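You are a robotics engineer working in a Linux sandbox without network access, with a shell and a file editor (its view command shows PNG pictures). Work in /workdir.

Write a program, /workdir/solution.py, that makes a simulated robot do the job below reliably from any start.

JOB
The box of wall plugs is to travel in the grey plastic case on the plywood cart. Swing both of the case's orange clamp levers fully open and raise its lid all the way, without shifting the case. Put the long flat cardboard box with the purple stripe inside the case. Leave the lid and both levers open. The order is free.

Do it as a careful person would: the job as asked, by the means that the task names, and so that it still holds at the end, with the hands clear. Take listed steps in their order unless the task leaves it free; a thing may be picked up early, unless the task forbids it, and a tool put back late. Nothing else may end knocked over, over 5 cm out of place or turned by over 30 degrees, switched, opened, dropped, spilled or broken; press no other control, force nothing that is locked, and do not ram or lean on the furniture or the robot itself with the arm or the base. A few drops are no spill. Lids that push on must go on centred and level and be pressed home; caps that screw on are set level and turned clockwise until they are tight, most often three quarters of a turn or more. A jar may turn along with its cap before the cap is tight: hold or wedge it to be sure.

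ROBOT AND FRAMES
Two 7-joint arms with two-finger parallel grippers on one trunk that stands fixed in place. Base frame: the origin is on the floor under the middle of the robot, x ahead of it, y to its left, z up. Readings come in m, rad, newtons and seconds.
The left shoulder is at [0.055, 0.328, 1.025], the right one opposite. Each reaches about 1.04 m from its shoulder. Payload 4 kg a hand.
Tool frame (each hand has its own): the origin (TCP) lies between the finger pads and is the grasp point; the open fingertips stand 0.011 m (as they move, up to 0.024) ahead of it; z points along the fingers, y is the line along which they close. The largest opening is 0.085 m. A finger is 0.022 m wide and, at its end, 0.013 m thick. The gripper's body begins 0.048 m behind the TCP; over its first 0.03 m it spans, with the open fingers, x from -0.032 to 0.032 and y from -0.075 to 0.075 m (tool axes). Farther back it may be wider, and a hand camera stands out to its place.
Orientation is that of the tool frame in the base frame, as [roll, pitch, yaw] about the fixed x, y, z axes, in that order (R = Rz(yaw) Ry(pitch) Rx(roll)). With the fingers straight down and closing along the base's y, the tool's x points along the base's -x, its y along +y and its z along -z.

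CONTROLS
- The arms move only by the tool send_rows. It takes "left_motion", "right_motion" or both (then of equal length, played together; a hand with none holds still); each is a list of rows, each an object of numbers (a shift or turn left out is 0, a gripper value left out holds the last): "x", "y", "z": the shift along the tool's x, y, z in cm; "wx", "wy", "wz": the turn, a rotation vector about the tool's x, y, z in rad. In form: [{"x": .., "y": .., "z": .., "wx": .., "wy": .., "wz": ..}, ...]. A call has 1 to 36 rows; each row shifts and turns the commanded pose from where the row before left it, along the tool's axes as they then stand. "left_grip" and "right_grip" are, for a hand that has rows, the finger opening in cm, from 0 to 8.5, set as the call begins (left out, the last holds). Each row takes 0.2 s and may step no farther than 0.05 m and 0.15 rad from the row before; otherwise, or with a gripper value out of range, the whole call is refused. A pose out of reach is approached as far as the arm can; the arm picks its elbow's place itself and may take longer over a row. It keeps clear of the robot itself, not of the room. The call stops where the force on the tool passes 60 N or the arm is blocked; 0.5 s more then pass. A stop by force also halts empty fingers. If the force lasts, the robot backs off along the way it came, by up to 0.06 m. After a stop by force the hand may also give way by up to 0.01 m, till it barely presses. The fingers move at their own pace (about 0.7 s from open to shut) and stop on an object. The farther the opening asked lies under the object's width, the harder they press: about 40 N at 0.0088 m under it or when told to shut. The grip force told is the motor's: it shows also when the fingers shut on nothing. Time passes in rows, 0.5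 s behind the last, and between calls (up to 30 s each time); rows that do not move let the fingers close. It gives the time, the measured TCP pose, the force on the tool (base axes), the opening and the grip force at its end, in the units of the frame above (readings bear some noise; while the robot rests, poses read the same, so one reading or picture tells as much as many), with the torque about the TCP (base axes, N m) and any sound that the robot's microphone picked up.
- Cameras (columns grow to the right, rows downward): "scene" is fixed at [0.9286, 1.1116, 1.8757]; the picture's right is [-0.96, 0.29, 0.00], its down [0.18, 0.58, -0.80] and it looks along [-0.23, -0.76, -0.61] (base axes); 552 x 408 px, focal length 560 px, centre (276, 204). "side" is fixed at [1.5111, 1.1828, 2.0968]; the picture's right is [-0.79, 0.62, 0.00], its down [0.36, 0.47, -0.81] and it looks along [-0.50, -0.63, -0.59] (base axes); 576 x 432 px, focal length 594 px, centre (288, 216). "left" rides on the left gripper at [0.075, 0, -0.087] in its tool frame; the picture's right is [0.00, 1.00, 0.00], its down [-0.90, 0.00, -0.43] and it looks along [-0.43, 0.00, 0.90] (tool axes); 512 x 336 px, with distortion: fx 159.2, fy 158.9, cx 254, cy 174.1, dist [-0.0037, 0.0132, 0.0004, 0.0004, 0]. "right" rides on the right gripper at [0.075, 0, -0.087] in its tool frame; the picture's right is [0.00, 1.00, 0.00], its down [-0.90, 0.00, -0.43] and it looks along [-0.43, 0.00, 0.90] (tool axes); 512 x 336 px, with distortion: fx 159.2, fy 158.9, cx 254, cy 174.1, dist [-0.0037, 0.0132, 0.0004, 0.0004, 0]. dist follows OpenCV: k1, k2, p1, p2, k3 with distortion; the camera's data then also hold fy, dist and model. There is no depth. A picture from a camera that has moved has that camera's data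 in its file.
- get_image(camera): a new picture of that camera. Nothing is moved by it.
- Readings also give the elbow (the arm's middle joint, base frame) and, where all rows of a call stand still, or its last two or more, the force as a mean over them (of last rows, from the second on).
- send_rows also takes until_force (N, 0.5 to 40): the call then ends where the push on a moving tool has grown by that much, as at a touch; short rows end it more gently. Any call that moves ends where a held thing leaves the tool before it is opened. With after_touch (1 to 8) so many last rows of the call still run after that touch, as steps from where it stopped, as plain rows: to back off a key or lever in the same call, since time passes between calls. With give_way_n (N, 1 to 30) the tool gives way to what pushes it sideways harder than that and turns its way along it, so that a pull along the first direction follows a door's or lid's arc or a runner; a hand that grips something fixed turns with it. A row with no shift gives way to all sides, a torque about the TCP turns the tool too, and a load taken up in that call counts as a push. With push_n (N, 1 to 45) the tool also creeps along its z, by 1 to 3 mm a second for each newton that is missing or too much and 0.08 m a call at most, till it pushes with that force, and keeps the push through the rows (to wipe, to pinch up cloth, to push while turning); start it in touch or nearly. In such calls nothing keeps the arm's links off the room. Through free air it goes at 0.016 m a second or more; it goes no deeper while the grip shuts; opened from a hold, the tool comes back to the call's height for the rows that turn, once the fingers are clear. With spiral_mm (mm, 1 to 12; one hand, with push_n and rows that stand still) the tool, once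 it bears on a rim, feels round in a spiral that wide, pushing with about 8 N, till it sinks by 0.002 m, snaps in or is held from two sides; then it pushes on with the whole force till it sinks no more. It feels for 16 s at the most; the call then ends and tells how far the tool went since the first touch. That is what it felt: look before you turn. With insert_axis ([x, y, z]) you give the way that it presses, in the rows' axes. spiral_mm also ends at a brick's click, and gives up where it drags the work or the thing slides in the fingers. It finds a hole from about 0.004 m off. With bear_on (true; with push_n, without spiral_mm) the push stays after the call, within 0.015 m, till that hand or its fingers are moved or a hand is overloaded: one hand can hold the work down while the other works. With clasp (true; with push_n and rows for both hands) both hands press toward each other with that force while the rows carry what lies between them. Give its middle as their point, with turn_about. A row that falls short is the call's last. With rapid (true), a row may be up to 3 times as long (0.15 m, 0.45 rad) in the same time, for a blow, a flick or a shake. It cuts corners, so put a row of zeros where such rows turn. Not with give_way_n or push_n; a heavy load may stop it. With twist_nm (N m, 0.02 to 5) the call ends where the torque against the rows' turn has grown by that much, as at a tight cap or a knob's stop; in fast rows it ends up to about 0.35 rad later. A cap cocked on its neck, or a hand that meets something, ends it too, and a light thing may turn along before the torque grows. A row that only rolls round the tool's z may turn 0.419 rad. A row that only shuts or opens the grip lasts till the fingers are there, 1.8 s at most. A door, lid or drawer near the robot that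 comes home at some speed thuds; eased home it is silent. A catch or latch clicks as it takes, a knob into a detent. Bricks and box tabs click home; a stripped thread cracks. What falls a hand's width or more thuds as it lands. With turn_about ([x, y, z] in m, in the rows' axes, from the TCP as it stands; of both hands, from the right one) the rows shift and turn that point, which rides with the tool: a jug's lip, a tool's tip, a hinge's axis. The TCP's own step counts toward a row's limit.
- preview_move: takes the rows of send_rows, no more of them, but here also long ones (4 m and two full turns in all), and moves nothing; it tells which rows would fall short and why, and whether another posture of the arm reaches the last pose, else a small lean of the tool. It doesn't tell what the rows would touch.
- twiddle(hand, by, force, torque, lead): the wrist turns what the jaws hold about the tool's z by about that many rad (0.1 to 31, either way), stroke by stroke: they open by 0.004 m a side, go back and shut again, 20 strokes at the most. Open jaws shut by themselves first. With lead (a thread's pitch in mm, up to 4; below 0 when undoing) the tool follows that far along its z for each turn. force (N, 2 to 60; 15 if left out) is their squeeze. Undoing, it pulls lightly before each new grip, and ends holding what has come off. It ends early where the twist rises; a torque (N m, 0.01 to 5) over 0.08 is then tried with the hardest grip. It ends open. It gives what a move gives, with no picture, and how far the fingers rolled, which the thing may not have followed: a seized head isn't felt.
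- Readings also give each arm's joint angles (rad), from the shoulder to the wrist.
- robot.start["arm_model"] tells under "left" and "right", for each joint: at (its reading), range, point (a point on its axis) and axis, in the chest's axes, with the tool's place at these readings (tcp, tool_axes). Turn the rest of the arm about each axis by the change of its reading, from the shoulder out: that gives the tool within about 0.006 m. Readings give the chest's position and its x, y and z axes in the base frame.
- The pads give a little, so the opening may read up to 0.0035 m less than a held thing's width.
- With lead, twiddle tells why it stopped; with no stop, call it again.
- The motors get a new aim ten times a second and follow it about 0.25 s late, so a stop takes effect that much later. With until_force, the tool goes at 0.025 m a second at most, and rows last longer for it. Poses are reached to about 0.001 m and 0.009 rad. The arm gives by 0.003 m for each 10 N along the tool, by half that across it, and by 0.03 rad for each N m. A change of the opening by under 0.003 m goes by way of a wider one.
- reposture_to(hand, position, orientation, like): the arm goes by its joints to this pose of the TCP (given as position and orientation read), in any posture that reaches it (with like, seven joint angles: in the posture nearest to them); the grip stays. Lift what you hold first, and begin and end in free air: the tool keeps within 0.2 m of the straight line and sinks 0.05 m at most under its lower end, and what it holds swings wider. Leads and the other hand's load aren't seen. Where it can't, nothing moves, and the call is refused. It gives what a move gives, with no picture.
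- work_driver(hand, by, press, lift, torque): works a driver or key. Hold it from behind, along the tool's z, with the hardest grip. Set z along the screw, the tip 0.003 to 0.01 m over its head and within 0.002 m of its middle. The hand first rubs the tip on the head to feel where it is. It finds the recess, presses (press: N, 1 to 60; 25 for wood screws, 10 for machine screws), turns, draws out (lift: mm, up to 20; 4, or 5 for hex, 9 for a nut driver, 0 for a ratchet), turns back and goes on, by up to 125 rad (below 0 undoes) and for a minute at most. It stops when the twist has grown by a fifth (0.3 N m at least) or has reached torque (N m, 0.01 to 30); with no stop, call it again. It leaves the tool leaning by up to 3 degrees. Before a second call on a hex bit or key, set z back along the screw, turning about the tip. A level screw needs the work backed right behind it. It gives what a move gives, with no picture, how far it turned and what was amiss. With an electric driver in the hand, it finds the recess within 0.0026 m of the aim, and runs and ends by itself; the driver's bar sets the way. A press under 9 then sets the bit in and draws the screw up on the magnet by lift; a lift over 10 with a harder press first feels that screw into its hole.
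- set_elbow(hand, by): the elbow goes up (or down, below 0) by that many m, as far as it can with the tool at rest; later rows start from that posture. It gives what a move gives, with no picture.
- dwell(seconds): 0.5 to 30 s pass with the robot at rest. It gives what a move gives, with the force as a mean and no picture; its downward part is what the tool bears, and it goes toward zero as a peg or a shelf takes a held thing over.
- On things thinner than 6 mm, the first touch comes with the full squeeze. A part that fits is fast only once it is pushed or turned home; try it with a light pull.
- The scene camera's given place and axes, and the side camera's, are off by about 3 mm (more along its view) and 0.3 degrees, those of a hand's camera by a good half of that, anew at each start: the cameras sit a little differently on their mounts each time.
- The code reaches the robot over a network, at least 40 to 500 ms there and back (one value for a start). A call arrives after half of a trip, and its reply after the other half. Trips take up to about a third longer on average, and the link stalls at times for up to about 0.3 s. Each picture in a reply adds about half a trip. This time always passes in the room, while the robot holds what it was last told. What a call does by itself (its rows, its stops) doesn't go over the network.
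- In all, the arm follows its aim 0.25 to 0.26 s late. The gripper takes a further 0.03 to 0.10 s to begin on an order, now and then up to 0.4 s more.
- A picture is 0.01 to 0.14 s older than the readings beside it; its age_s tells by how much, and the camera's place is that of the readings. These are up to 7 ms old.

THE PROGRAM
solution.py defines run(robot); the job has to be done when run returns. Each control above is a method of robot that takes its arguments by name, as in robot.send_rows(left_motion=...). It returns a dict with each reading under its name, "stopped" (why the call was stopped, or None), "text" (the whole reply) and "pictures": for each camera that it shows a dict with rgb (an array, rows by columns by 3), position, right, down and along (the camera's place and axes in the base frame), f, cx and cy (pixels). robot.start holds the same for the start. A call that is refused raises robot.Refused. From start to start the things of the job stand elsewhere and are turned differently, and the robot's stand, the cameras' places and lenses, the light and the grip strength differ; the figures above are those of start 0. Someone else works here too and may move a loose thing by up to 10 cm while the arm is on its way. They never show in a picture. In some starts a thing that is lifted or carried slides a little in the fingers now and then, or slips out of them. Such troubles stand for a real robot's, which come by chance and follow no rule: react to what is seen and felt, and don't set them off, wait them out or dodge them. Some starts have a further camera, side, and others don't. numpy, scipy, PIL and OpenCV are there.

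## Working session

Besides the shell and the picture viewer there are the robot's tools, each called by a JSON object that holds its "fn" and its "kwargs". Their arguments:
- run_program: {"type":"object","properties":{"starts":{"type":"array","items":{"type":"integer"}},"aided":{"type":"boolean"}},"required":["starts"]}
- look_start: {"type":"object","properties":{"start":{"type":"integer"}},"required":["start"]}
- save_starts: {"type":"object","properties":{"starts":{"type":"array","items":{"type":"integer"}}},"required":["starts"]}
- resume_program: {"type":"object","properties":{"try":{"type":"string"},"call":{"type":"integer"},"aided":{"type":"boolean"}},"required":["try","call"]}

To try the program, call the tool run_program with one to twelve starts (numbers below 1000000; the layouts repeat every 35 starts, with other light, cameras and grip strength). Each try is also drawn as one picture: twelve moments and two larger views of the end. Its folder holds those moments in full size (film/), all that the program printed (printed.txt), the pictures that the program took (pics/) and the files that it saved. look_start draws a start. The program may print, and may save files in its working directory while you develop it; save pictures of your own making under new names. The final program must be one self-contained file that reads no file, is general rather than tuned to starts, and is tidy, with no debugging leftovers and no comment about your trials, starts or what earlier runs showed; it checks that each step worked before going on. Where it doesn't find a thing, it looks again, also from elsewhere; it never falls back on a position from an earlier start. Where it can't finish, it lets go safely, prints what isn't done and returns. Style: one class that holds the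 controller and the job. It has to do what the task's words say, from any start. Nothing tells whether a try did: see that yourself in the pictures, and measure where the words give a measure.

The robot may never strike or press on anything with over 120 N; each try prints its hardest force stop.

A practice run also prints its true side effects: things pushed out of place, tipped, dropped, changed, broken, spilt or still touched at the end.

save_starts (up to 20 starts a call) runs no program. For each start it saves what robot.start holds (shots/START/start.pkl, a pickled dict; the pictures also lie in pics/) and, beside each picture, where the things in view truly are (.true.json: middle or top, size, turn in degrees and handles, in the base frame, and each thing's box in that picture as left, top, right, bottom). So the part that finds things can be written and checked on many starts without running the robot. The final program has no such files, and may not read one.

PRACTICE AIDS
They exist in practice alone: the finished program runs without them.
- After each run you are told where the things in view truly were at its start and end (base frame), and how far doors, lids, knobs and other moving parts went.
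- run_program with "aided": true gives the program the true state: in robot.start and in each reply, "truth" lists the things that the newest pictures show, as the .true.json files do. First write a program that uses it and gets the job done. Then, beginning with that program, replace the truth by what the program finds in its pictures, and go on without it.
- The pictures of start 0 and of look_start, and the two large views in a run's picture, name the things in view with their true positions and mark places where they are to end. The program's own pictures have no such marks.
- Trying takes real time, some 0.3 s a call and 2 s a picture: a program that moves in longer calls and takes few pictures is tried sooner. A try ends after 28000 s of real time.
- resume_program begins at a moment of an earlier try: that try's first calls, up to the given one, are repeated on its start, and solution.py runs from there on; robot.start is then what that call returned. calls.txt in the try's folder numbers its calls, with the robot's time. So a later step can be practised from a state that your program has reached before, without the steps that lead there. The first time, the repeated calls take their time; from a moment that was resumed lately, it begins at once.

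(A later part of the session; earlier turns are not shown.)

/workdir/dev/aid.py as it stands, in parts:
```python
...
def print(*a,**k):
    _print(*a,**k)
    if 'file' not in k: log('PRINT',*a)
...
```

View /workdir/dev/v132.png

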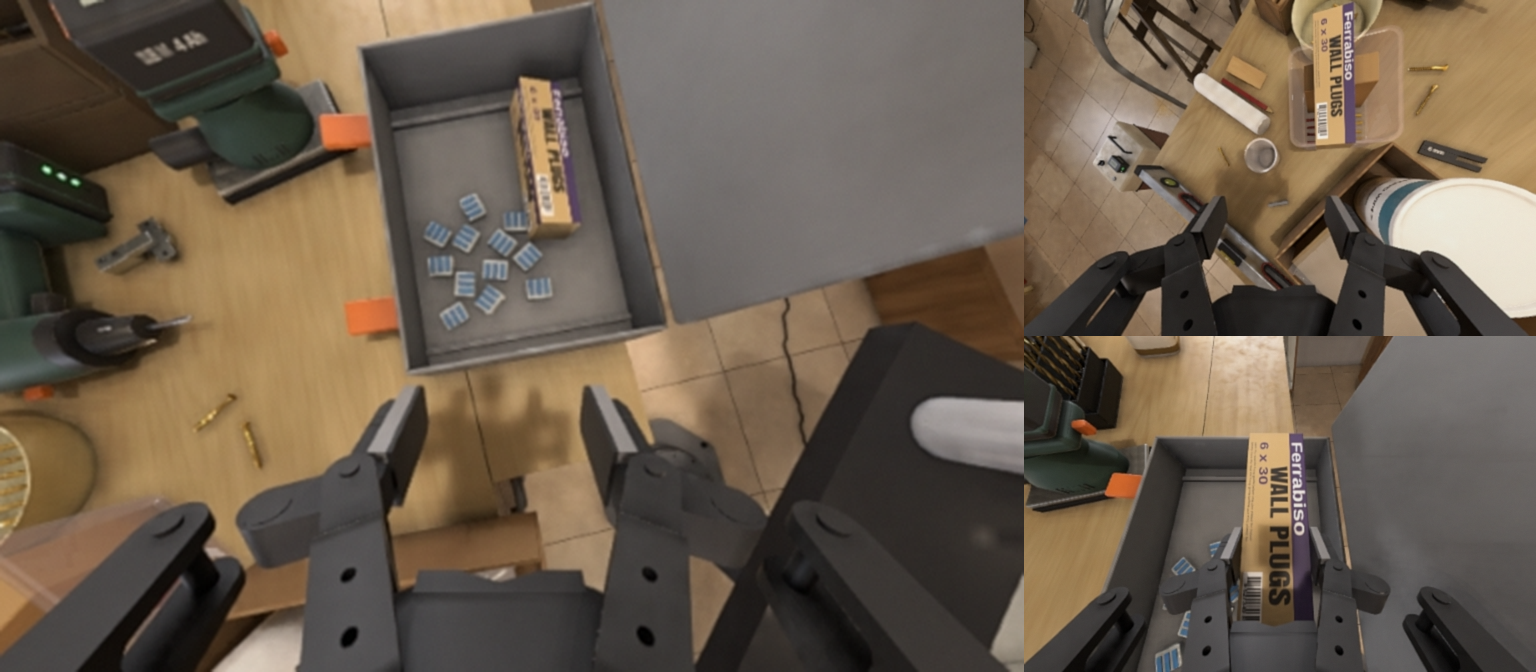

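{"fn": "run_program", "kwargs": {"starts": [137,138,139,140,141,142,143,144,145,146,147]}}

```text
start 137: the program ran to its end; ended at 277 s after 90 calls; force stops 0; side effects: none; picture: runs/040_start137/film.png
truly, at the start (base frame, m): wiring case first catch middle [0.961, -0.154, 0.959], turned to 0.0 degrees (shut 0.0, open 80.0); wiring case second catch middle [0.828, 0.016, 0.959], turned to 0.0 degrees (shut 0.0, open 80.0); wiring case lid middle [0.786, -0.153, 0.978], turned to -0.0 degrees (shut 0.0, open 105.0); wall plug box middle [0.931, 0.407, 1.026], turned 175.0 degrees; cover cap bag middle [0.595, 0.38, 0.974]; hinge pack middle [0.581, 0.373, 0.921], turned -139.0 degrees; fittings carton middle [0.626, 0.322, 0.929], turned -139.0 degrees; shelf pin bag middle [0.613, 0.224, 0.901]; lid middle [0.73, 0.317, 1.08], turned -135.0 degrees; hand wipe tub middle [0.73, 0.317, 0.982], turned -135.0 degrees
truly, at the end (base frame, m): wiring case first catch middle [0.979, -0.14, 0.939], turned to 80.0 degrees (shut 0.0, open 80.0); wiring case second catch middle [0.847, 0.031, 0.939], turned to 80.0 degrees (shut 0.0, open 80.0); wiring case lid middle [0.653, -0.257, 1.106], turned to 105.0 degrees (shut 0.0, open 105.0); wall plug box middle [0.773, -0.229, 0.906], turned 128.0 degrees; wiring case top [0.786, -0.153, 0.885], turned 128.0 degrees
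truly, parts that move: wiring case first catch turns from 0 (shut) to 80 (open) degrees: 0 at the start, 0 to 80 on the way, 80 at the end; wiring case second catch turns from 0 (shut) to 80 (open) degrees: 0 at the start, 0 to 80 on the way, 80 at the end; wiring case lid turns from 0 (shut) to 105 (open) degrees: -0 at the start, -0 to 105 on the way, 105 at the end; sander switch slides from 0 (shut) to 14 (open) mm: 0 at the start, 0 to 0 on the way, 0 at the end; sander battery release key turns from 0 (shut) to 12 (open) degrees: -0 at the start, -0 to -0 on the way, -0 at the end; drill driver chuck turns from 0 (shut) to 360 (open) degrees: -0 at the start, -0 to -0 on the way, -0 at the end; drill driver trigger slides from 0 (shut) to 8 (open) mm: -0 at the start, -0 to -0 on the way, -0 at the end
The box is in the case; the lid and both levers are open.

start 138: the program ran to its end; ended at 259 s after 90 calls; force stops 0; side effects: none; picture: runs/040_start138/film.png
truly, at the start (base frame, m): wiring case first catch middle [0.799, 0.073, 0.959], turned to 0.0 degrees (shut 0.0, open 80.0); wiring case second catch middle [0.629, -0.061, 0.959], turned to 0.0 degrees (shut 0.0, open 80.0); wiring case lid middle [0.799, -0.102, 0.978], turned to -0.0 degrees (shut 0.0, open 105.0); wall plug box middle [0.896, 0.372, 1.026], turned 175.0 degrees; cover cap bag middle [0.559, 0.345, 0.974]; hinge pack middle [0.546, 0.338, 0.921], turned -139.0 degrees; fittings carton middle [0.59, 0.286, 0.929], turned -139.0 degrees; lid middle [0.694, 0.281, 1.08], turned -135.0 degrees; shelf pin bag middle [0.578, 0.189, 0.901]; hand wipe tub middle [0.694, 0.281, 0.982], turned -135.0 degrees; spirit level middle [0.612, 0.619, 0.914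], turned -132.0 degrees; wall plug middle [0.707, 0.509, 0.885], turned -85.0 degrees
truly, at the end (base frame, m): wiring case first catch middle [0.784, 0.091, 0.939], turned to 79.9 degrees (shut 0.0, open 80.0); wiring case second catch middle [0.615, -0.043, 0.939], turned to 80.0 degrees (shut 0.0, open 80.0); wiring case lid middle [0.904, -0.234, 1.106], turned to 105.0 degrees (shut 0.0, open 105.0); wall plug box middle [0.879, -0.043, 0.906], turned 153.0 degrees; wiring case top [0.8, -0.103, 0.885], turned -142.0 degrees
truly, parts that move: wiring case first catch turns from 0 (shut) to 80 (open) degrees: 0 at the start, 0 to 79.9 on the way, 79.9 at the end; wiring case second catch turns from 0 (shut) to 80 (open) degrees: 0 at the start, 0 to 80 on the way, 80 at the end; wiring case lid turns from 0 (shut) to 105 (open) degrees: -0 at the start, -0 to 105 on the way, 105 at the end; cart front first drawer slides from 0 (shut) to 400 (open) mm: 0 at the start, 0 to 0 on the way, 0 at the end; drill driver chuck turns from 0 (shut) to 360 (open) degrees: -0 at the start, -0 to -0 on the way, -0 at the end; sander battery release key turns from 0 (shut) to 12 (open) degrees: -0 at the start, -0 to -0 on the way, -0 at the end
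The box is in the case; the lid and both levers are open.

start 139: the program ran to its end; ended at 258 s after 90 calls; force stops 0; side effects: none; picture: runs/040_start139/film.png
truly, at the start (base frame, m): wiring case first catch middle [0.757, 0.06, 0.959], turned to 0.0 degrees (shut 0.0, open 80.0); wiring case second catch middle [0.622, -0.109, 0.959], turned to 0.0 degrees (shut 0.0, open 80.0); wiring case lid middle [0.797, -0.11, 0.978], turned to -0.0 degrees (shut 0.0, open 105.0); wall plug box middle [0.896, 0.372, 1.026], turned 175.0 degrees; cover cap bag middle [0.559, 0.345, 0.974]; hinge pack middle [0.546, 0.338, 0.921], turned -139.0 degrees; fittings carton middle [0.59, 0.286, 0.929], turned -139.0 degrees; lid middle [0.694, 0.281, 1.08], turned -135.0 degrees; shelf pin bag middle [0.578, 0.189, 0.901]; hand wipe tub middle [0.694, 0.281, 0.982], turned -135.0 degrees; spirit level middle [0.612, 0.619, 0.914], turned -132.0 degrees; wiring case middle [0.798, -0.11, 0.922], turned -129.0 degrees; wall plug middle [0.707, 0.509, 0.885], turned -85.0 degrees
truly, at the end (base frame, m): wiring case first catch middle [0.738, 0.075, 0.939], turned to 79.9 degrees (shut 0.0, open 80.0); wiring case second catch middle [0.604, -0.094, 0.939], turned to 80.0 degrees (shut 0.0, open 80.0); wiring case lid middle [0.929, -0.215, 1.106], turned to 105.0 degrees (shut 0.0, open 105.0); wall plug box middle [0.863, -0.056, 0.906], turned 149.0 degrees; wiring case top [0.798, -0.11, 0.885], turned -128.0 degrees
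truly, parts that move: wiring case first catch turns from 0 (shut) to 80 (open) degrees: 0 at the start, 0 to 79.9 on the way, 79.9 at the end; wiring case second catch turns from 0 (shut) to 80 (open) degrees: 0 at the start, 0 to 80 on the way, 80 at the end; wiring case lid turns from 0 (shut) to 105 (open) degrees: -0 at the start, -0 to 105 on the way, 105 at the end; sander switch slides from 0 (shut) to 14 (open) mm: 0 at the start, 0 to 0 on the way, 0 at the end; drill driver chuck turns from 0 (shut) to 360 (open) degrees: -0 at the start, -0 to -0 on the way, -0 at the end; sander battery release key turns from 0 (shut) to 12 (open) degrees: -0 at the start, -0 to -0 on the way, -0 at the end
The box is in the case; the lid and both levers are open.

start 140: the program ran to its end; ended at 283 s after 91 calls; force stops 0; side effects: none; picture: runs/040_start140/film.png
truly, at the start (base frame, m): wiring case first catch middle [0.773, 0.098, 0.959], turned to 0.0 degrees (shut 0.0, open 80.0); wiring case second catch middle [0.623, -0.057, 0.959], turned to 0.0 degrees (shut 0.0, open 80.0); wiring case lid middle [0.796, -0.075, 0.978], turned to -0.0 degrees (shut 0.0, open 105.0); wall plug box middle [0.896, 0.372, 1.026], turned 175.0 degrees; cover cap bag middle [0.559, 0.345, 0.974]; hinge pack middle [0.546, 0.338, 0.921], turned -139.0 degrees; fittings carton middle [0.59, 0.286, 0.929], turned -139.0 degrees; lid middle [0.694, 0.281, 1.08], turned -135.0 degrees; shelf pin bag middle [0.578, 0.189, 0.901]; hand wipe tub middle [0.694, 0.281, 0.982], turned -135.0 degrees; spirit level middle [0.612, 0.619, 0.914], turned -132.0 degrees; wall plug middle [0.707, 0.509, 0.885], turned -85.0 degrees
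truly, at the end (base frame, m): wiring case first catch middle [0.756, 0.114, 0.939], turned to 79.9 degrees (shut 0.0, open 80.0); wiring case second catch middle [0.606, -0.041, 0.939], turned to 80.0 degrees (shut 0.0, open 80.0); wiring case lid middle [0.918, -0.192, 1.106], turned to 105.0 degrees (shut 0.0, open 105.0); wall plug box middle [0.873, -0.013, 0.906], turned 156.0 degrees; wiring case top [0.797, -0.076, 0.885], turned -134.0 degrees
truly, parts that move: wiring case first catch turns from 0 (shut) to 80 (open) degrees: 0 at the start, 0 to 79.9 on the way, 79.9 at the end; wiring case second catch turns from 0 (shut) to 80 (open) degrees: 0 at the start, 0 to 80 on the way, 80 at the end; wiring case lid turns from 0 (shut) to 105 (open) degrees: -0 at the start, -0 to 105 on the way, 105 at the end; sander switch slides from 0 (shut) to 14 (open) mm: 0 at the start, 0 to 0 on the way, 0 at the end; cart front first drawer slides from 0 (shut) to 400 (open) mm: 0 at the start, 0 to 0 on the way, 0 at the end; drill driver chuck turns from 0 (shut) to 360 (open) degrees: -0 at the start, -0 to -0 on the way, -0 at the end; sander battery release key turns from 0 (shut) to 12 (open) degrees: -0 at the start, -0 to -0 on the way, -0 at the end
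The box is in the case; the lid and both levers are open.

start 141: the program ran to its end; ended at 314 s after 94 calls; force stops 0; side effects: none; picture: runs/040_start141/film.png
truly, at the start (base frame, m): wiring case first catch middle [0.508, -0.14, 0.959], turned to 0.0 degrees (shut 0.0, open 80.0); wiring case second catch middle [0.685, -0.263, 0.959], turned to 0.0 degrees (shut 0.0, open 80.0); wiring case lid middle [0.675, -0.089, 0.978], turned to -0.0 degrees (shut 0.0, open 105.0); wall plug box middle [0.86, 0.407, 1.026], turned 175.0 degrees; cover cap bag middle [0.524, 0.38, 0.974]; hinge pack middle [0.511, 0.373, 0.921], turned -139.0 degrees; fittings carton middle [0.555, 0.322, 0.929], turned -139.0 degrees; lid middle [0.659, 0.317, 1.08], turned -135.0 degrees; shelf pin bag middle [0.543, 0.224, 0.901]; hand wipe tub middle [0.659, 0.317, 0.982], turned -135.0 degrees; spirit level middle [0.576, 0.654, 0.914], turned -132.0 degrees; wall plug middle [0.672, 0.544, 0.885], turned -85.0 degrees
truly, at the end (base frame, m): wiring case first catch middle [0.494, -0.159, 0.939], turned to 80.0 degrees (shut 0.0, open 80.0); wiring case second catch middle [0.672, -0.283, 0.939], turned to 80.0 degrees (shut 0.0, open 80.0); wiring case lid middle [0.771, 0.05, 1.106], turned to 105.0 degrees (shut 0.0, open 105.0); wall plug box middle [0.624, -0.032, 0.906], turned -149.0 degrees; wiring case top [0.675, -0.088, 0.885], turned -35.0 degrees; cover cap bag middle [0.524, 0.38, 0.974]
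truly, parts that move: wiring case first catch turns from 0 (shut) to 80 (open) degrees: 0 at the start, 0 to 80 on the way, 80 at the end; wiring case second catch turns from 0 (shut) to 80 (open) degrees: 0 at the start, 0 to 80 on the way, 80 at the end; wiring case lid turns from 0 (shut) to 105 (open) degrees: -0 at the start, -0 to 105 on the way, 105 at the end; sander switch slides from 0 (shut) to 14 (open) mm: 0 at the start, 0 to 0 on the way, 0 at the end; sander battery release key turns from 0 (shut) to 12 (open) degrees: -0 at the start, -0 to -0 on the way, -0 at the end; drill driver chuck turns from 0 (shut) to 360 (open) degrees: -0 at the start, -0 to -0 on the way, -0 at the end
The box is in the case; the lid and both levers are open.

start 142: the program ran to its end; ended at 288 s after 104 calls; force stops 0; side effects: none; picture: runs/040_start142/film.png
truly, at the start (base frame, m): wiring case first catch middle [0.783, -0.239, 0.959], turned to 0.0 degrees (shut 0.0, open 80.0); wiring case second catch middle [0.926, -0.076, 0.959], turned to 0.0 degrees (shut 0.0, open 80.0); wiring case lid middle [0.752, -0.067, 0.978], turned to -0.0 degrees (shut 0.0, open 105.0); wall plug box middle [0.896, 0.443, 1.026], turned 175.0 degrees; cover cap bag middle [0.559, 0.415, 0.974]; hinge pack middle [0.546, 0.408, 0.921], turned -139.0 degrees; fittings carton middle [0.59, 0.357, 0.929], turned -139.0 degrees; shelf pin bag middle [0.578, 0.259, 0.901]; lid middle [0.694, 0.352, 1.08], turned -135.0 degrees; hand wipe tub middle [0.694, 0.352, 0.982], turned -135.0 degrees
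truly, at the end (base frame, m): wiring case first catch middle [0.801, -0.254, 0.939], turned to 80.0 degrees (shut 0.0, open 80.0); wiring case second catch middle [0.944, -0.092, 0.939], turned to 80.0 degrees (shut 0.0, open 80.0); wiring case lid middle [0.625, 0.045, 1.106], turned to 105.0 degrees (shut 0.0, open 105.0); wall plug box middle [0.708, -0.021, 0.906], turned 64.0 degrees; wiring case top [0.751, -0.066, 0.885], turned 49.0 degrees; cover cap bag middle [0.559, 0.415, 0.974]
truly, parts that move: wiring case first catch turns from 0 (shut) to 80 (open) degrees: 0 at the start, 0 to 80 on the way, 80 at the end; wiring case second catch turns from 0 (shut) to 80 (open) degrees: 0 at the start, 0 to 80 on the way, 80 at the end; wiring case lid turns from 0 (shut) to 105 (open) degrees: -0 at the start, -0 to 105 on the way, 105 at the end; sander switch slides from 0 (shut) to 14 (open) mm: 0 at the start, 0 to 0 on the way, 0 at the end; sander battery release key turns from 0 (shut) to 12 (open) degrees: -0 at the start, -0 to -0 on the way, -0 at the end; drill driver chuck turns from 0 (shut) to 360 (open) degrees: -0 at the start, -0 to -0 on the way, -0 at the end
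The box is in the case; the lid and both levers are open.

start 143: the program ran to its end; ended at 262 s after 91 calls; force stops 0; side effects: none; picture: runs/040_start143/film.png
truly, at the start (base frame, m): wiring case first catch middle [0.526, -0.13, 0.959], turned to 0.0 degrees (shut 0.0, open 80.0); wiring case second catch middle [0.679, -0.283, 0.959], turned to 0.0 degrees (shut 0.0, open 80.0); wiring case lid middle [0.699, -0.109, 0.978], turned to -0.0 degrees (shut 0.0, open 105.0); wall plug box middle [0.896, 0.372, 1.026], turned 175.0 degrees; cover cap bag middle [0.559, 0.345, 0.974]; hinge pack middle [0.546, 0.338, 0.921], turned -139.0 degrees; fittings carton middle [0.59, 0.286, 0.929], turned -139.0 degrees; lid middle [0.694, 0.281, 1.08], turned -135.0 degrees; shelf pin bag middle [0.578, 0.189, 0.901]; hand wipe tub middle [0.694, 0.281, 0.982], turned -135.0 degrees; wiring case middle [0.7, -0.109, 0.922], turned -45.0 degrees; spirit level middle [0.612, 0.619, 0.914], turned -132.0 degrees; wall plug middle [0.707, 0.509, 0.885], turned -85.0 degrees
truly, at the end (base frame, m): wiring case first catch middle [0.509, -0.146, 0.939], turned to 80.0 degrees (shut 0.0, open 80.0); wiring case second catch middle [0.662, -0.299, 0.939], turned to 80.0 degrees (shut 0.0, open 80.0); wiring case lid middle [0.819, 0.01, 1.106], turned to 105.0 degrees (shut 0.0, open 105.0); wall plug box middle [0.668, -0.052, 0.906], turned -164.0 degrees; wiring case top [0.7, -0.109, 0.885], turned -45.0 degrees
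truly, parts that move: wiring case first catch turns from 0 (shut) to 80 (open) degrees: 0 at the start, 0 to 80 on the way, 80 at the end; wiring case second catch turns from 0 (shut) to 80 (open) degrees: 0 at the start, 0 to 80 on the way, 80 at the end; wiring case lid turns from 0 (shut) to 105 (open) degrees: -0 at the start, -0 to 105 on the way, 105 at the end; sander battery release key turns from 0 (shut) to 12 (open) degrees: -0 at the start, -0 to -0 on the way, -0 at the end; drill driver chuck turns from 0 (shut) to 360 (open) degrees: -0 at the start, -0 to -0 on the way, -0 at the end
The box is in the case; the lid and both levers are open.

start 144: the program ran to its end; ended at 265 s after 86 calls; force stops 0; side effects: none; picture: runs/040_start144/film.png
truly, at the start (base frame, m): wiring case first catch middle [0.551, -0.065, 0.959], turned to 0.0 degrees (shut 0.0, open 80.0); wiring case second catch middle [0.696, -0.226, 0.959], turned to 0.0 degrees (shut 0.0, open 80.0); wiring case lid middle [0.726, -0.054, 0.978], turned to -0.0 degrees (shut 0.0, open 105.0); wall plug box middle [0.896, 0.443, 1.026], turned 175.0 degrees; cover cap bag middle [0.559, 0.415, 0.974]; hinge pack middle [0.546, 0.408, 0.921], turned -139.0 degrees; fittings carton middle [0.59, 0.357, 0.929], turned -139.0 degrees; shelf pin bag middle [0.578, 0.259, 0.901]; lid middle [0.694, 0.352, 1.08], turned -135.0 degrees; hand wipe tub middle [0.694, 0.352, 0.982], turned -135.0 degrees
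truly, at the end (base frame, m): wiring case first catch middle [0.534, -0.081, 0.939], turned to 80.0 degrees (shut 0.0, open 80.0); wiring case second catch middle [0.679, -0.241, 0.939], turned to 80.0 degrees (shut 0.0, open 80.0); wiring case lid middle [0.851, 0.06, 1.106], turned to 105.0 degrees (shut 0.0, open 105.0); wall plug box middle [0.695, 0.011, 0.906], turned -165.0 degrees; wiring case top [0.726, -0.053, 0.885], turned -48.0 degrees; cover cap bag middle [0.559, 0.415, 0.974]
truly, parts that move: wiring case first catch turns from 0 (shut) to 80 (open) degrees: 0 at the start, 0 to 80 on the way, 80 at the end; wiring case second catch turns from 0 (shut) to 80 (open) degrees: 0 at the start, 0 to 80 on the way, 80 at the end; wiring case lid turns from 0 (shut) to 105 (open) degrees: -0 at the start, -0 to 105 on the way, 105 at the end; sander switch slides from 0 (shut) to 14 (open) mm: 0 at the start, 0 to 0 on the way, 0 at the end; drill driver chuck turns from 0 (shut) to 360 (open) degrees: -0 at the start, -0 to -0 on the way, -0 at the end
The box is in the case; the lid and both levers are open.

start 145: the program ran to its end; ended at 258 s after 91 calls; force stops 0; side effects: none; picture: runs/040_start145/film.png
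truly, at the start (base frame, m): wiring case first catch middle [0.9, -0.149, 0.959], turned to 0.0 degrees (shut 0.0, open 80.0); wiring case second catch middle [0.754, 0.01, 0.959], turned to 0.0 degrees (shut 0.0, open 80.0); wiring case lid middle [0.726, -0.162, 0.978], turned to -0.0 degrees (shut 0.0, open 105.0); wall plug box middle [0.896, 0.372, 1.026], turned 175.0 degrees; cover cap bag middle [0.559, 0.345, 0.974]; hinge pack middle [0.546, 0.338, 0.921], turned -139.0 degrees; fittings carton middle [0.59, 0.286, 0.929], turned -139.0 degrees; lid middle [0.694, 0.281, 1.08], turned -135.0 degrees; shelf pin bag middle [0.578, 0.189, 0.901]; hand wipe tub middle [0.694, 0.281, 0.982], turned -135.0 degrees; spirit level middle [0.612, 0.619, 0.914], turned -132.0 degrees; wall plug middle [0.707, 0.509, 0.885], turned -85.0 degrees
truly, at the end (base frame, m): wiring case first catch middle [0.918, -0.133, 0.939], turned to 80.0 degrees (shut 0.0, open 80.0); wiring case second catch middle [0.771, 0.026, 0.939], turned to 80.0 degrees (shut 0.0, open 80.0); wiring case lid middle [0.602, -0.276, 1.106], turned to 105.0 degrees (shut 0.0, open 105.0); wall plug box middle [0.724, -0.237, 0.906], turned 138.0 degrees; wiring case top [0.726, -0.163, 0.885], turned 133.0 degrees
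truly, parts that move: wiring case first catch turns from 0 (shut) to 80 (open) degrees: 0 at the start, 0 to 80 on the way, 80 at the end; wiring case second catch turns from 0 (shut) to 80 (open) degrees: 0 at the start, 0 to 80 on the way, 80 at the end; wiring case lid turns from 0 (shut) to 105 (open) degrees: -0 at the start, -0 to 105 on the way, 105 at the end; sander switch slides from 0 (shut) to 14 (open) mm: 0 at the start, 0 to 0 on the way, 0 at the end; drill driver chuck turns from 0 (shut) to 360 (open) degrees: -0 at the start, -0 to -0 on the way, -0 at the end; sander battery release key turns from 0 (shut) to 12 (open) degrees: -0 at the start, -0 to -0 on the way, -0 at the end
The box is in the case; the lid and both levers are open.

start 146: the program ran to its end; ended at 248 s after 89 calls; force stops 0; side effects: none; picture: runs/040_start146/film.png
truly, at the start (base frame, m): wiring case first catch middle [0.81, 0.113, 0.959], turned to 0.0 degrees (shut 0.0, open 80.0); wiring case second catch middle [0.675, -0.056, 0.959], turned to 0.0 degrees (shut 0.0, open 80.0); wiring case lid middle [0.85, -0.057, 0.978], turned to -0.0 degrees (shut 0.0, open 105.0); wall plug box middle [0.931, 0.407, 1.026], turned 175.0 degrees; cover cap bag middle [0.595, 0.38, 0.974]; hinge pack middle [0.581, 0.373, 0.921], turned -139.0 degrees; fittings carton middle [0.626, 0.322, 0.929], turned -139.0 degrees; shelf pin bag middle [0.613, 0.224, 0.901]; lid middle [0.73, 0.317, 1.08], turned -135.0 degrees; hand wipe tub middle [0.73, 0.317, 0.982], turned -135.0 degrees
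truly, at the end (base frame, m): wiring case first catch middle [0.792, 0.128, 0.939], turned to 79.9 degrees (shut 0.0, open 80.0); wiring case second catch middle [0.657, -0.041, 0.939], turned to 80.0 degrees (shut 0.0, open 80.0); wiring case lid middle [0.982, -0.162, 1.106], turned to 105.0 degrees (shut 0.0, open 105.0); wall plug box middle [0.928, 0.011, 0.906], turned 164.0 degrees; wiring case top [0.851, -0.057, 0.885], turned -129.0 degrees
truly, parts that move: wiring case first catch turns from 0 (shut) to 80 (open) degrees: 0 at the start, 0 to 79.9 on the way, 79.9 at the end; wiring case second catch turns from 0 (shut) to 80 (open) degrees: 0 at the start, 0 to 80 on the way, 80 at the end; wiring case lid turns from 0 (shut) to 105 (open) degrees: -0 at the start, -0 to 105 on the way, 105 at the end; sander switch slides from 0 (shut) to 14 (open) mm: 0 at the start, 0 to 0 on the way, 0 at the end; cart front first drawer slides from 0 (shut) to 400 (open) mm: 0 at the start, 0 to 0 on the way, 0 at the end; drill driver chuck turns from 0 (shut) to 360 (open) degrees: -0 at the start, -0 to -0 on the way, -0 at the end; sander battery release key turns from 0 (shut) to 12 (open) degrees: -0 at the start, -0 to -0 on the way, -0 at the end
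The box is in the case; the lid and both levers are open.

start 147: the program ran to its end; ended at 273 s after 87 calls; force stops 0; side effects: none; picture: runs/040_start147/film.png
truly, at the start (base frame, m): wiring case first catch middle [0.571, -0.142, 0.959], turned to 0.0 degrees (shut 0.0, open 80.0); wiring case second catch middle [0.699, -0.317, 0.959], turned to 0.0 degrees (shut 0.0, open 80.0); wiring case lid middle [0.745, -0.148, 0.978], turned to -0.0 degrees (shut 0.0, open 105.0); wall plug box middle [0.931, 0.337, 1.026], turned 175.0 degrees; cover cap bag middle [0.595, 0.309, 0.974]; hinge pack middle [0.581, 0.302, 0.921], turned -139.0 degrees; fittings carton middle [0.626, 0.251, 0.929], turned -139.0 degrees; lid middle [0.73, 0.246, 1.08], turned -135.0 degrees; shelf pin bag middle [0.613, 0.153, 0.901]; hand wipe tub middle [0.73, 0.246, 0.982], turned -135.0 degrees; spirit level middle [0.647, 0.583, 0.914], turned -132.0 degrees
truly, at the end (base frame, m): wiring case first catch middle [0.552, -0.156, 0.939], turned to 80.0 degrees (shut 0.0, open 80.0); wiring case second catch middle [0.68, -0.331, 0.939], turned to 80.0 degrees (shut 0.0, open 80.0); wiring case lid middle [0.882, -0.048, 1.106], turned to 105.0 degrees (shut 0.0, open 105.0); wall plug box middle [0.724, -0.083, 0.906], turned -173.0 degrees; wiring case top [0.746, -0.148, 0.885], turned -54.0 degrees
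truly, parts that move: wiring case first catch turns from 0 (shut) to 80 (open) degrees: 0 at the start, 0 to 80 on the way, 80 at the end; wiring case second catch turns from 0 (shut) to 80 (open) degrees: 0 at the start, 0 to 80 on the way, 80 at the end; wiring case lid turns from 0 (shut) to 105 (open) degrees: -0 at the start, -0 to 105 on the way, 105 at the end; sander switch slides from 0 (shut) to 14 (open) mm: 0 at the start, 0 to 0 on the way, 0 at the end; drill driver chuck turns from 0 (shut) to 360 (open) degrees: -0 at the start, -0 to -0 on the way, -0 at the end
The box is in the case; the lid and both levers are open.
```

```bash
cd /workdir && md5sum solution.py runs/040_start147/solution.py runs/036_start113/solution.py && cat runs/036_start*/printed.txt runs/039_start*/printed.txt runs/040_start*/printed.txt | sort | uniq -c && python3 - <<'E'
import glob,cv2,numpy as np
sift=cv2.SIFT_create(contrastThreshold=0.02)
def shift(a,b):
    A,B=[cv2.resize(cv2.imread(f,0),None,fx=2,fy=2,interpolation=cv2.INTER_CUBIC) for f in(a,b)]
    m=np.zeros_like(A); m[2*130:2*250,2*228:2*282]=255
    m2=np.zeros_like(A); m2[2*80:2*290,2*215:2*295]=255
    ka,da=sift.detectAndCompute(A,m); kb,db=sift.detectAndCompute(B,m2)
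    if da is None or db is None: return None
    ms=[x for x,y in cv2.BFMatcher().knnMatch(da,db,k=2) if x.distance<0.7*y.distance]
    if len(ms)<5: return None
    return round(float(np.median([np.linalg.norm(np.subtract(ka[x.queryIdx].pt,kb[x.trainIdx].pt)) for x in ms]))/2,1)
n=0
for d in sorted(glob.glob('runs/036_start*')+glob.glob('runs/039_start*')+glob.glob('runs/040_start*')):
    fs=sorted(glob.glob(d+'/pics/*_left.png')+glob.glob(d+'/pics/*_right.png'))
    side=[f.split('_')[-1][0] for f in fs]
    out=[]
    if side[-2]=='r' and side[-4]=='l': out=[shift(fs[-6],fs[-4]),shift(fs[-3],fs[-2])]
    else: out=[shift(fs[-4],fs[-2])]
    n+=any(v is None or v>2 for v in out)
    print(d[-3:],''.join(side[-7:]),out,end=' | ')
print('\n',n)
E
```

```text
9afd7104065e8208d3f614bbc8bdcd71  solution.py
9afd7104065e8208d3f614bbc8bdcd71  runs/040_start147/solution.py
9afd7104065e8208d3f614bbc8bdcd71  runs/036_start113/solution.py
     35 The box is in the case; the lid and both levers are open.
      1 Trouble: the lid does not come up.
113 lllrrrr [60.1] | 114 lllllll [0.0] | 115 lllllll [0.0] | 116 lllllll [0.0] | 117 llllrrr [0.0, 0.2] | 118 llllrrr [1.1, 0.1] | 119 lllllll [0.1] | 120 lllllll [3.8] | 121 lllllll [1.8] | 122 llllrrr [0.0, 0.1] | 123 lllllll [0.1] | 124 lllllll [4.4] | 125 lllllll [0.0] | 126 lllllll [3.1] | 127 llllrrr [0.0, 0.2] | 128 llllrrr [0.1, 2.6] | 129 lllllll [0.0] | 130 llllrrr [0.0, 0.2] | 131 lllrrrr [63.9] | 132 lllllll [0.0] | 133 llllrrr [0.0, 0.2] | 134 lllllll [0.1] | 135 lllllll [0.0] | 136 llllrrr [0.0, 0.2] | 137 lllllll [0.0] | 138 lllllll [2.5] | 139 lllllll [0.0] | 140 lllllll [0.0] | 141 lllllll [57.7] | 142 llllrrr [1.2, 0.2] | 143 lllllll [0.0] | 144 lllllll [0.1] | 145 lllllll [0.1] | 146 lllllll [0.0] | 147 lllllll [2.1] |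 
 9
```

View /workdir/runs/040_start147/film.png

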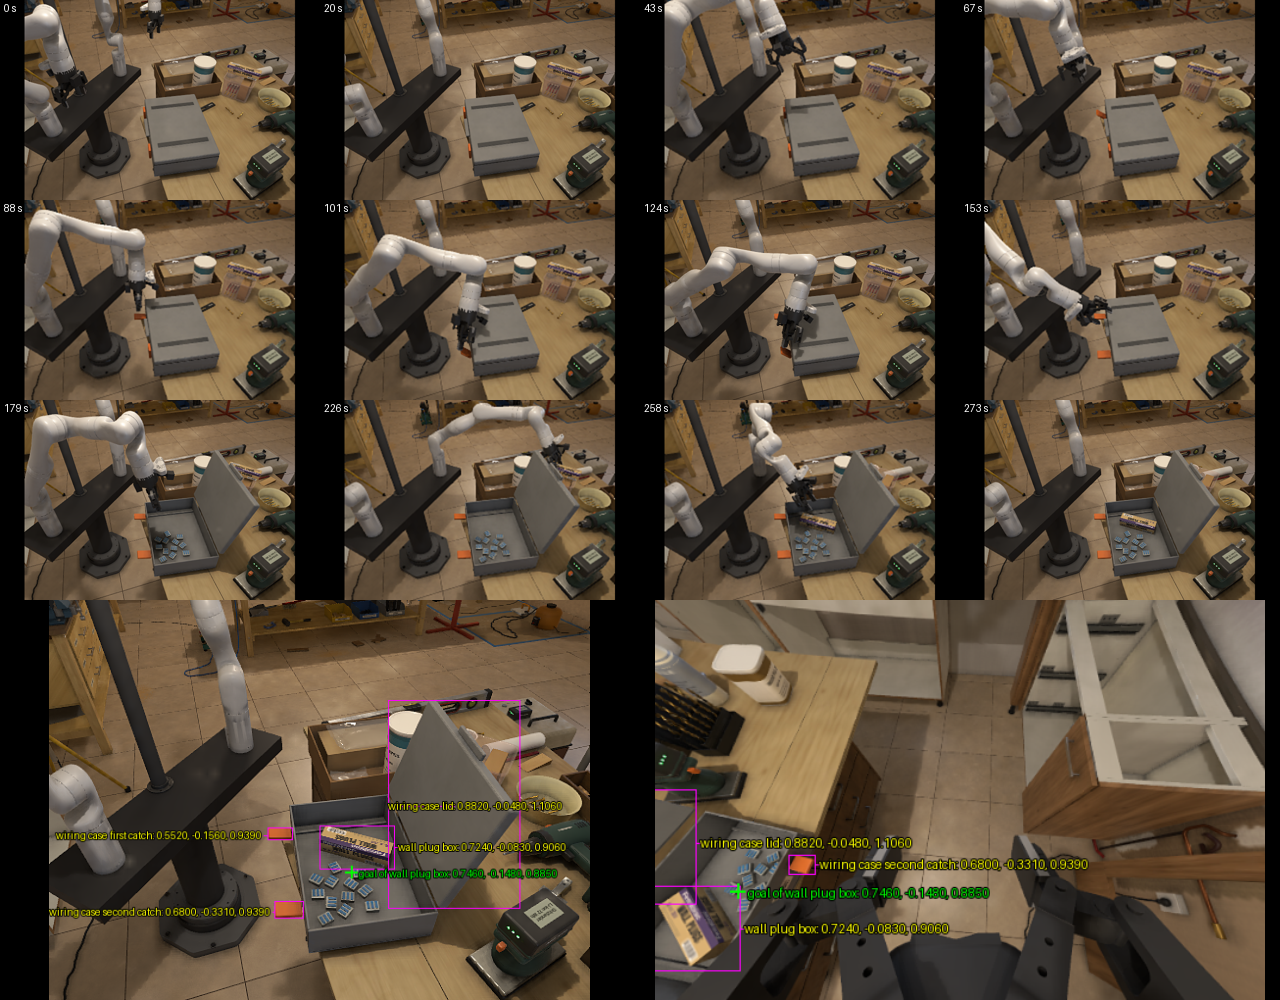

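```bash
cd /workdir && python3 - <<'E'
import glob
from PIL import Image
W=Image.new('RGB',(7*230,3*151))
for r,d in enumerate(['runs/036_start113','runs/039_start131','runs/040_start141']):
    fs=sorted(glob.glob(d+'/pics/*_left.png')+glob.glob(d+'/pics/*_right.png'))[-7:]
    for c,f in enumerate(fs): W.paste(Image.open(f).resize((230,151),Image.LANCZOS),(230*c,151*r))
W.save('dev/v_three.png')
import cv2,numpy as np
sift=cv2.SIFT_create(contrastThreshold=0.02)
def shift(a,b):
    A,B=[cv2.resize(cv2.imread(f,0),None,fx=2,fy=2,interpolation=cv2.INTER_CUBIC) for f in(a,b)]
    m=np.zeros_like(A); m[260:500,456:564]=255
    m2=np.zeros_like(A); m2[160:580,430:590]=255
    ka,da=sift.detectAndCompute(A,m); kb,db=sift.detectAndCompute(B,m2)
    ms=[x for x,y in cv2.BFMatcher().knnMatch(da,db,k=2) if x.distance<0.7*y.distance]
    return round(float(np.median([np.linalg.norm(np.subtract(ka[x.queryIdx].pt,kb[x.trainIdx].pt)) for x in ms]))/2,1)
for d in ['runs/036_start113','runs/039_start131','runs/040_start141']:
    fs=sorted(glob.glob(d+'/pics/*_left.png')+glob.glob(d+'/pics/*_right.png'))[:-1]
    print(d,[shift(fs[-6],fs[-4]),shift(fs[-3],fs[-2])] if 'right' in fs[-2] else shift(fs[-4],fs[-2]))
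E
```

```text
runs/036_start113 [0.0, 0.2]
runs/039_start131 [0.0, 0.2]
runs/040_start141 0.1
```

View /workdir/dev/v_three.png

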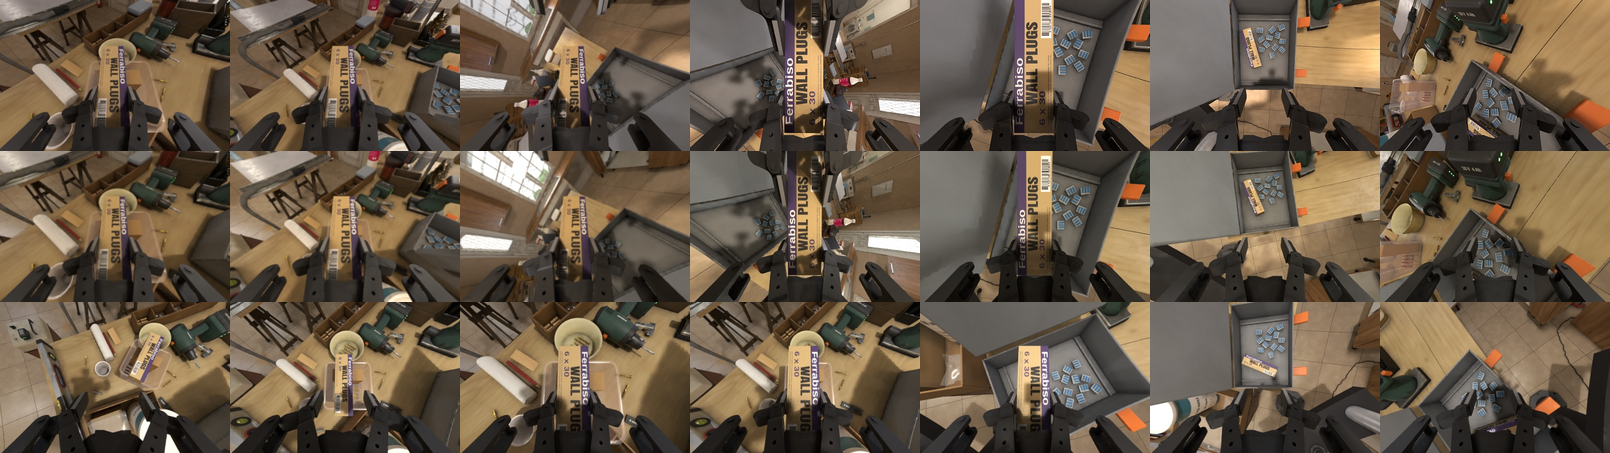

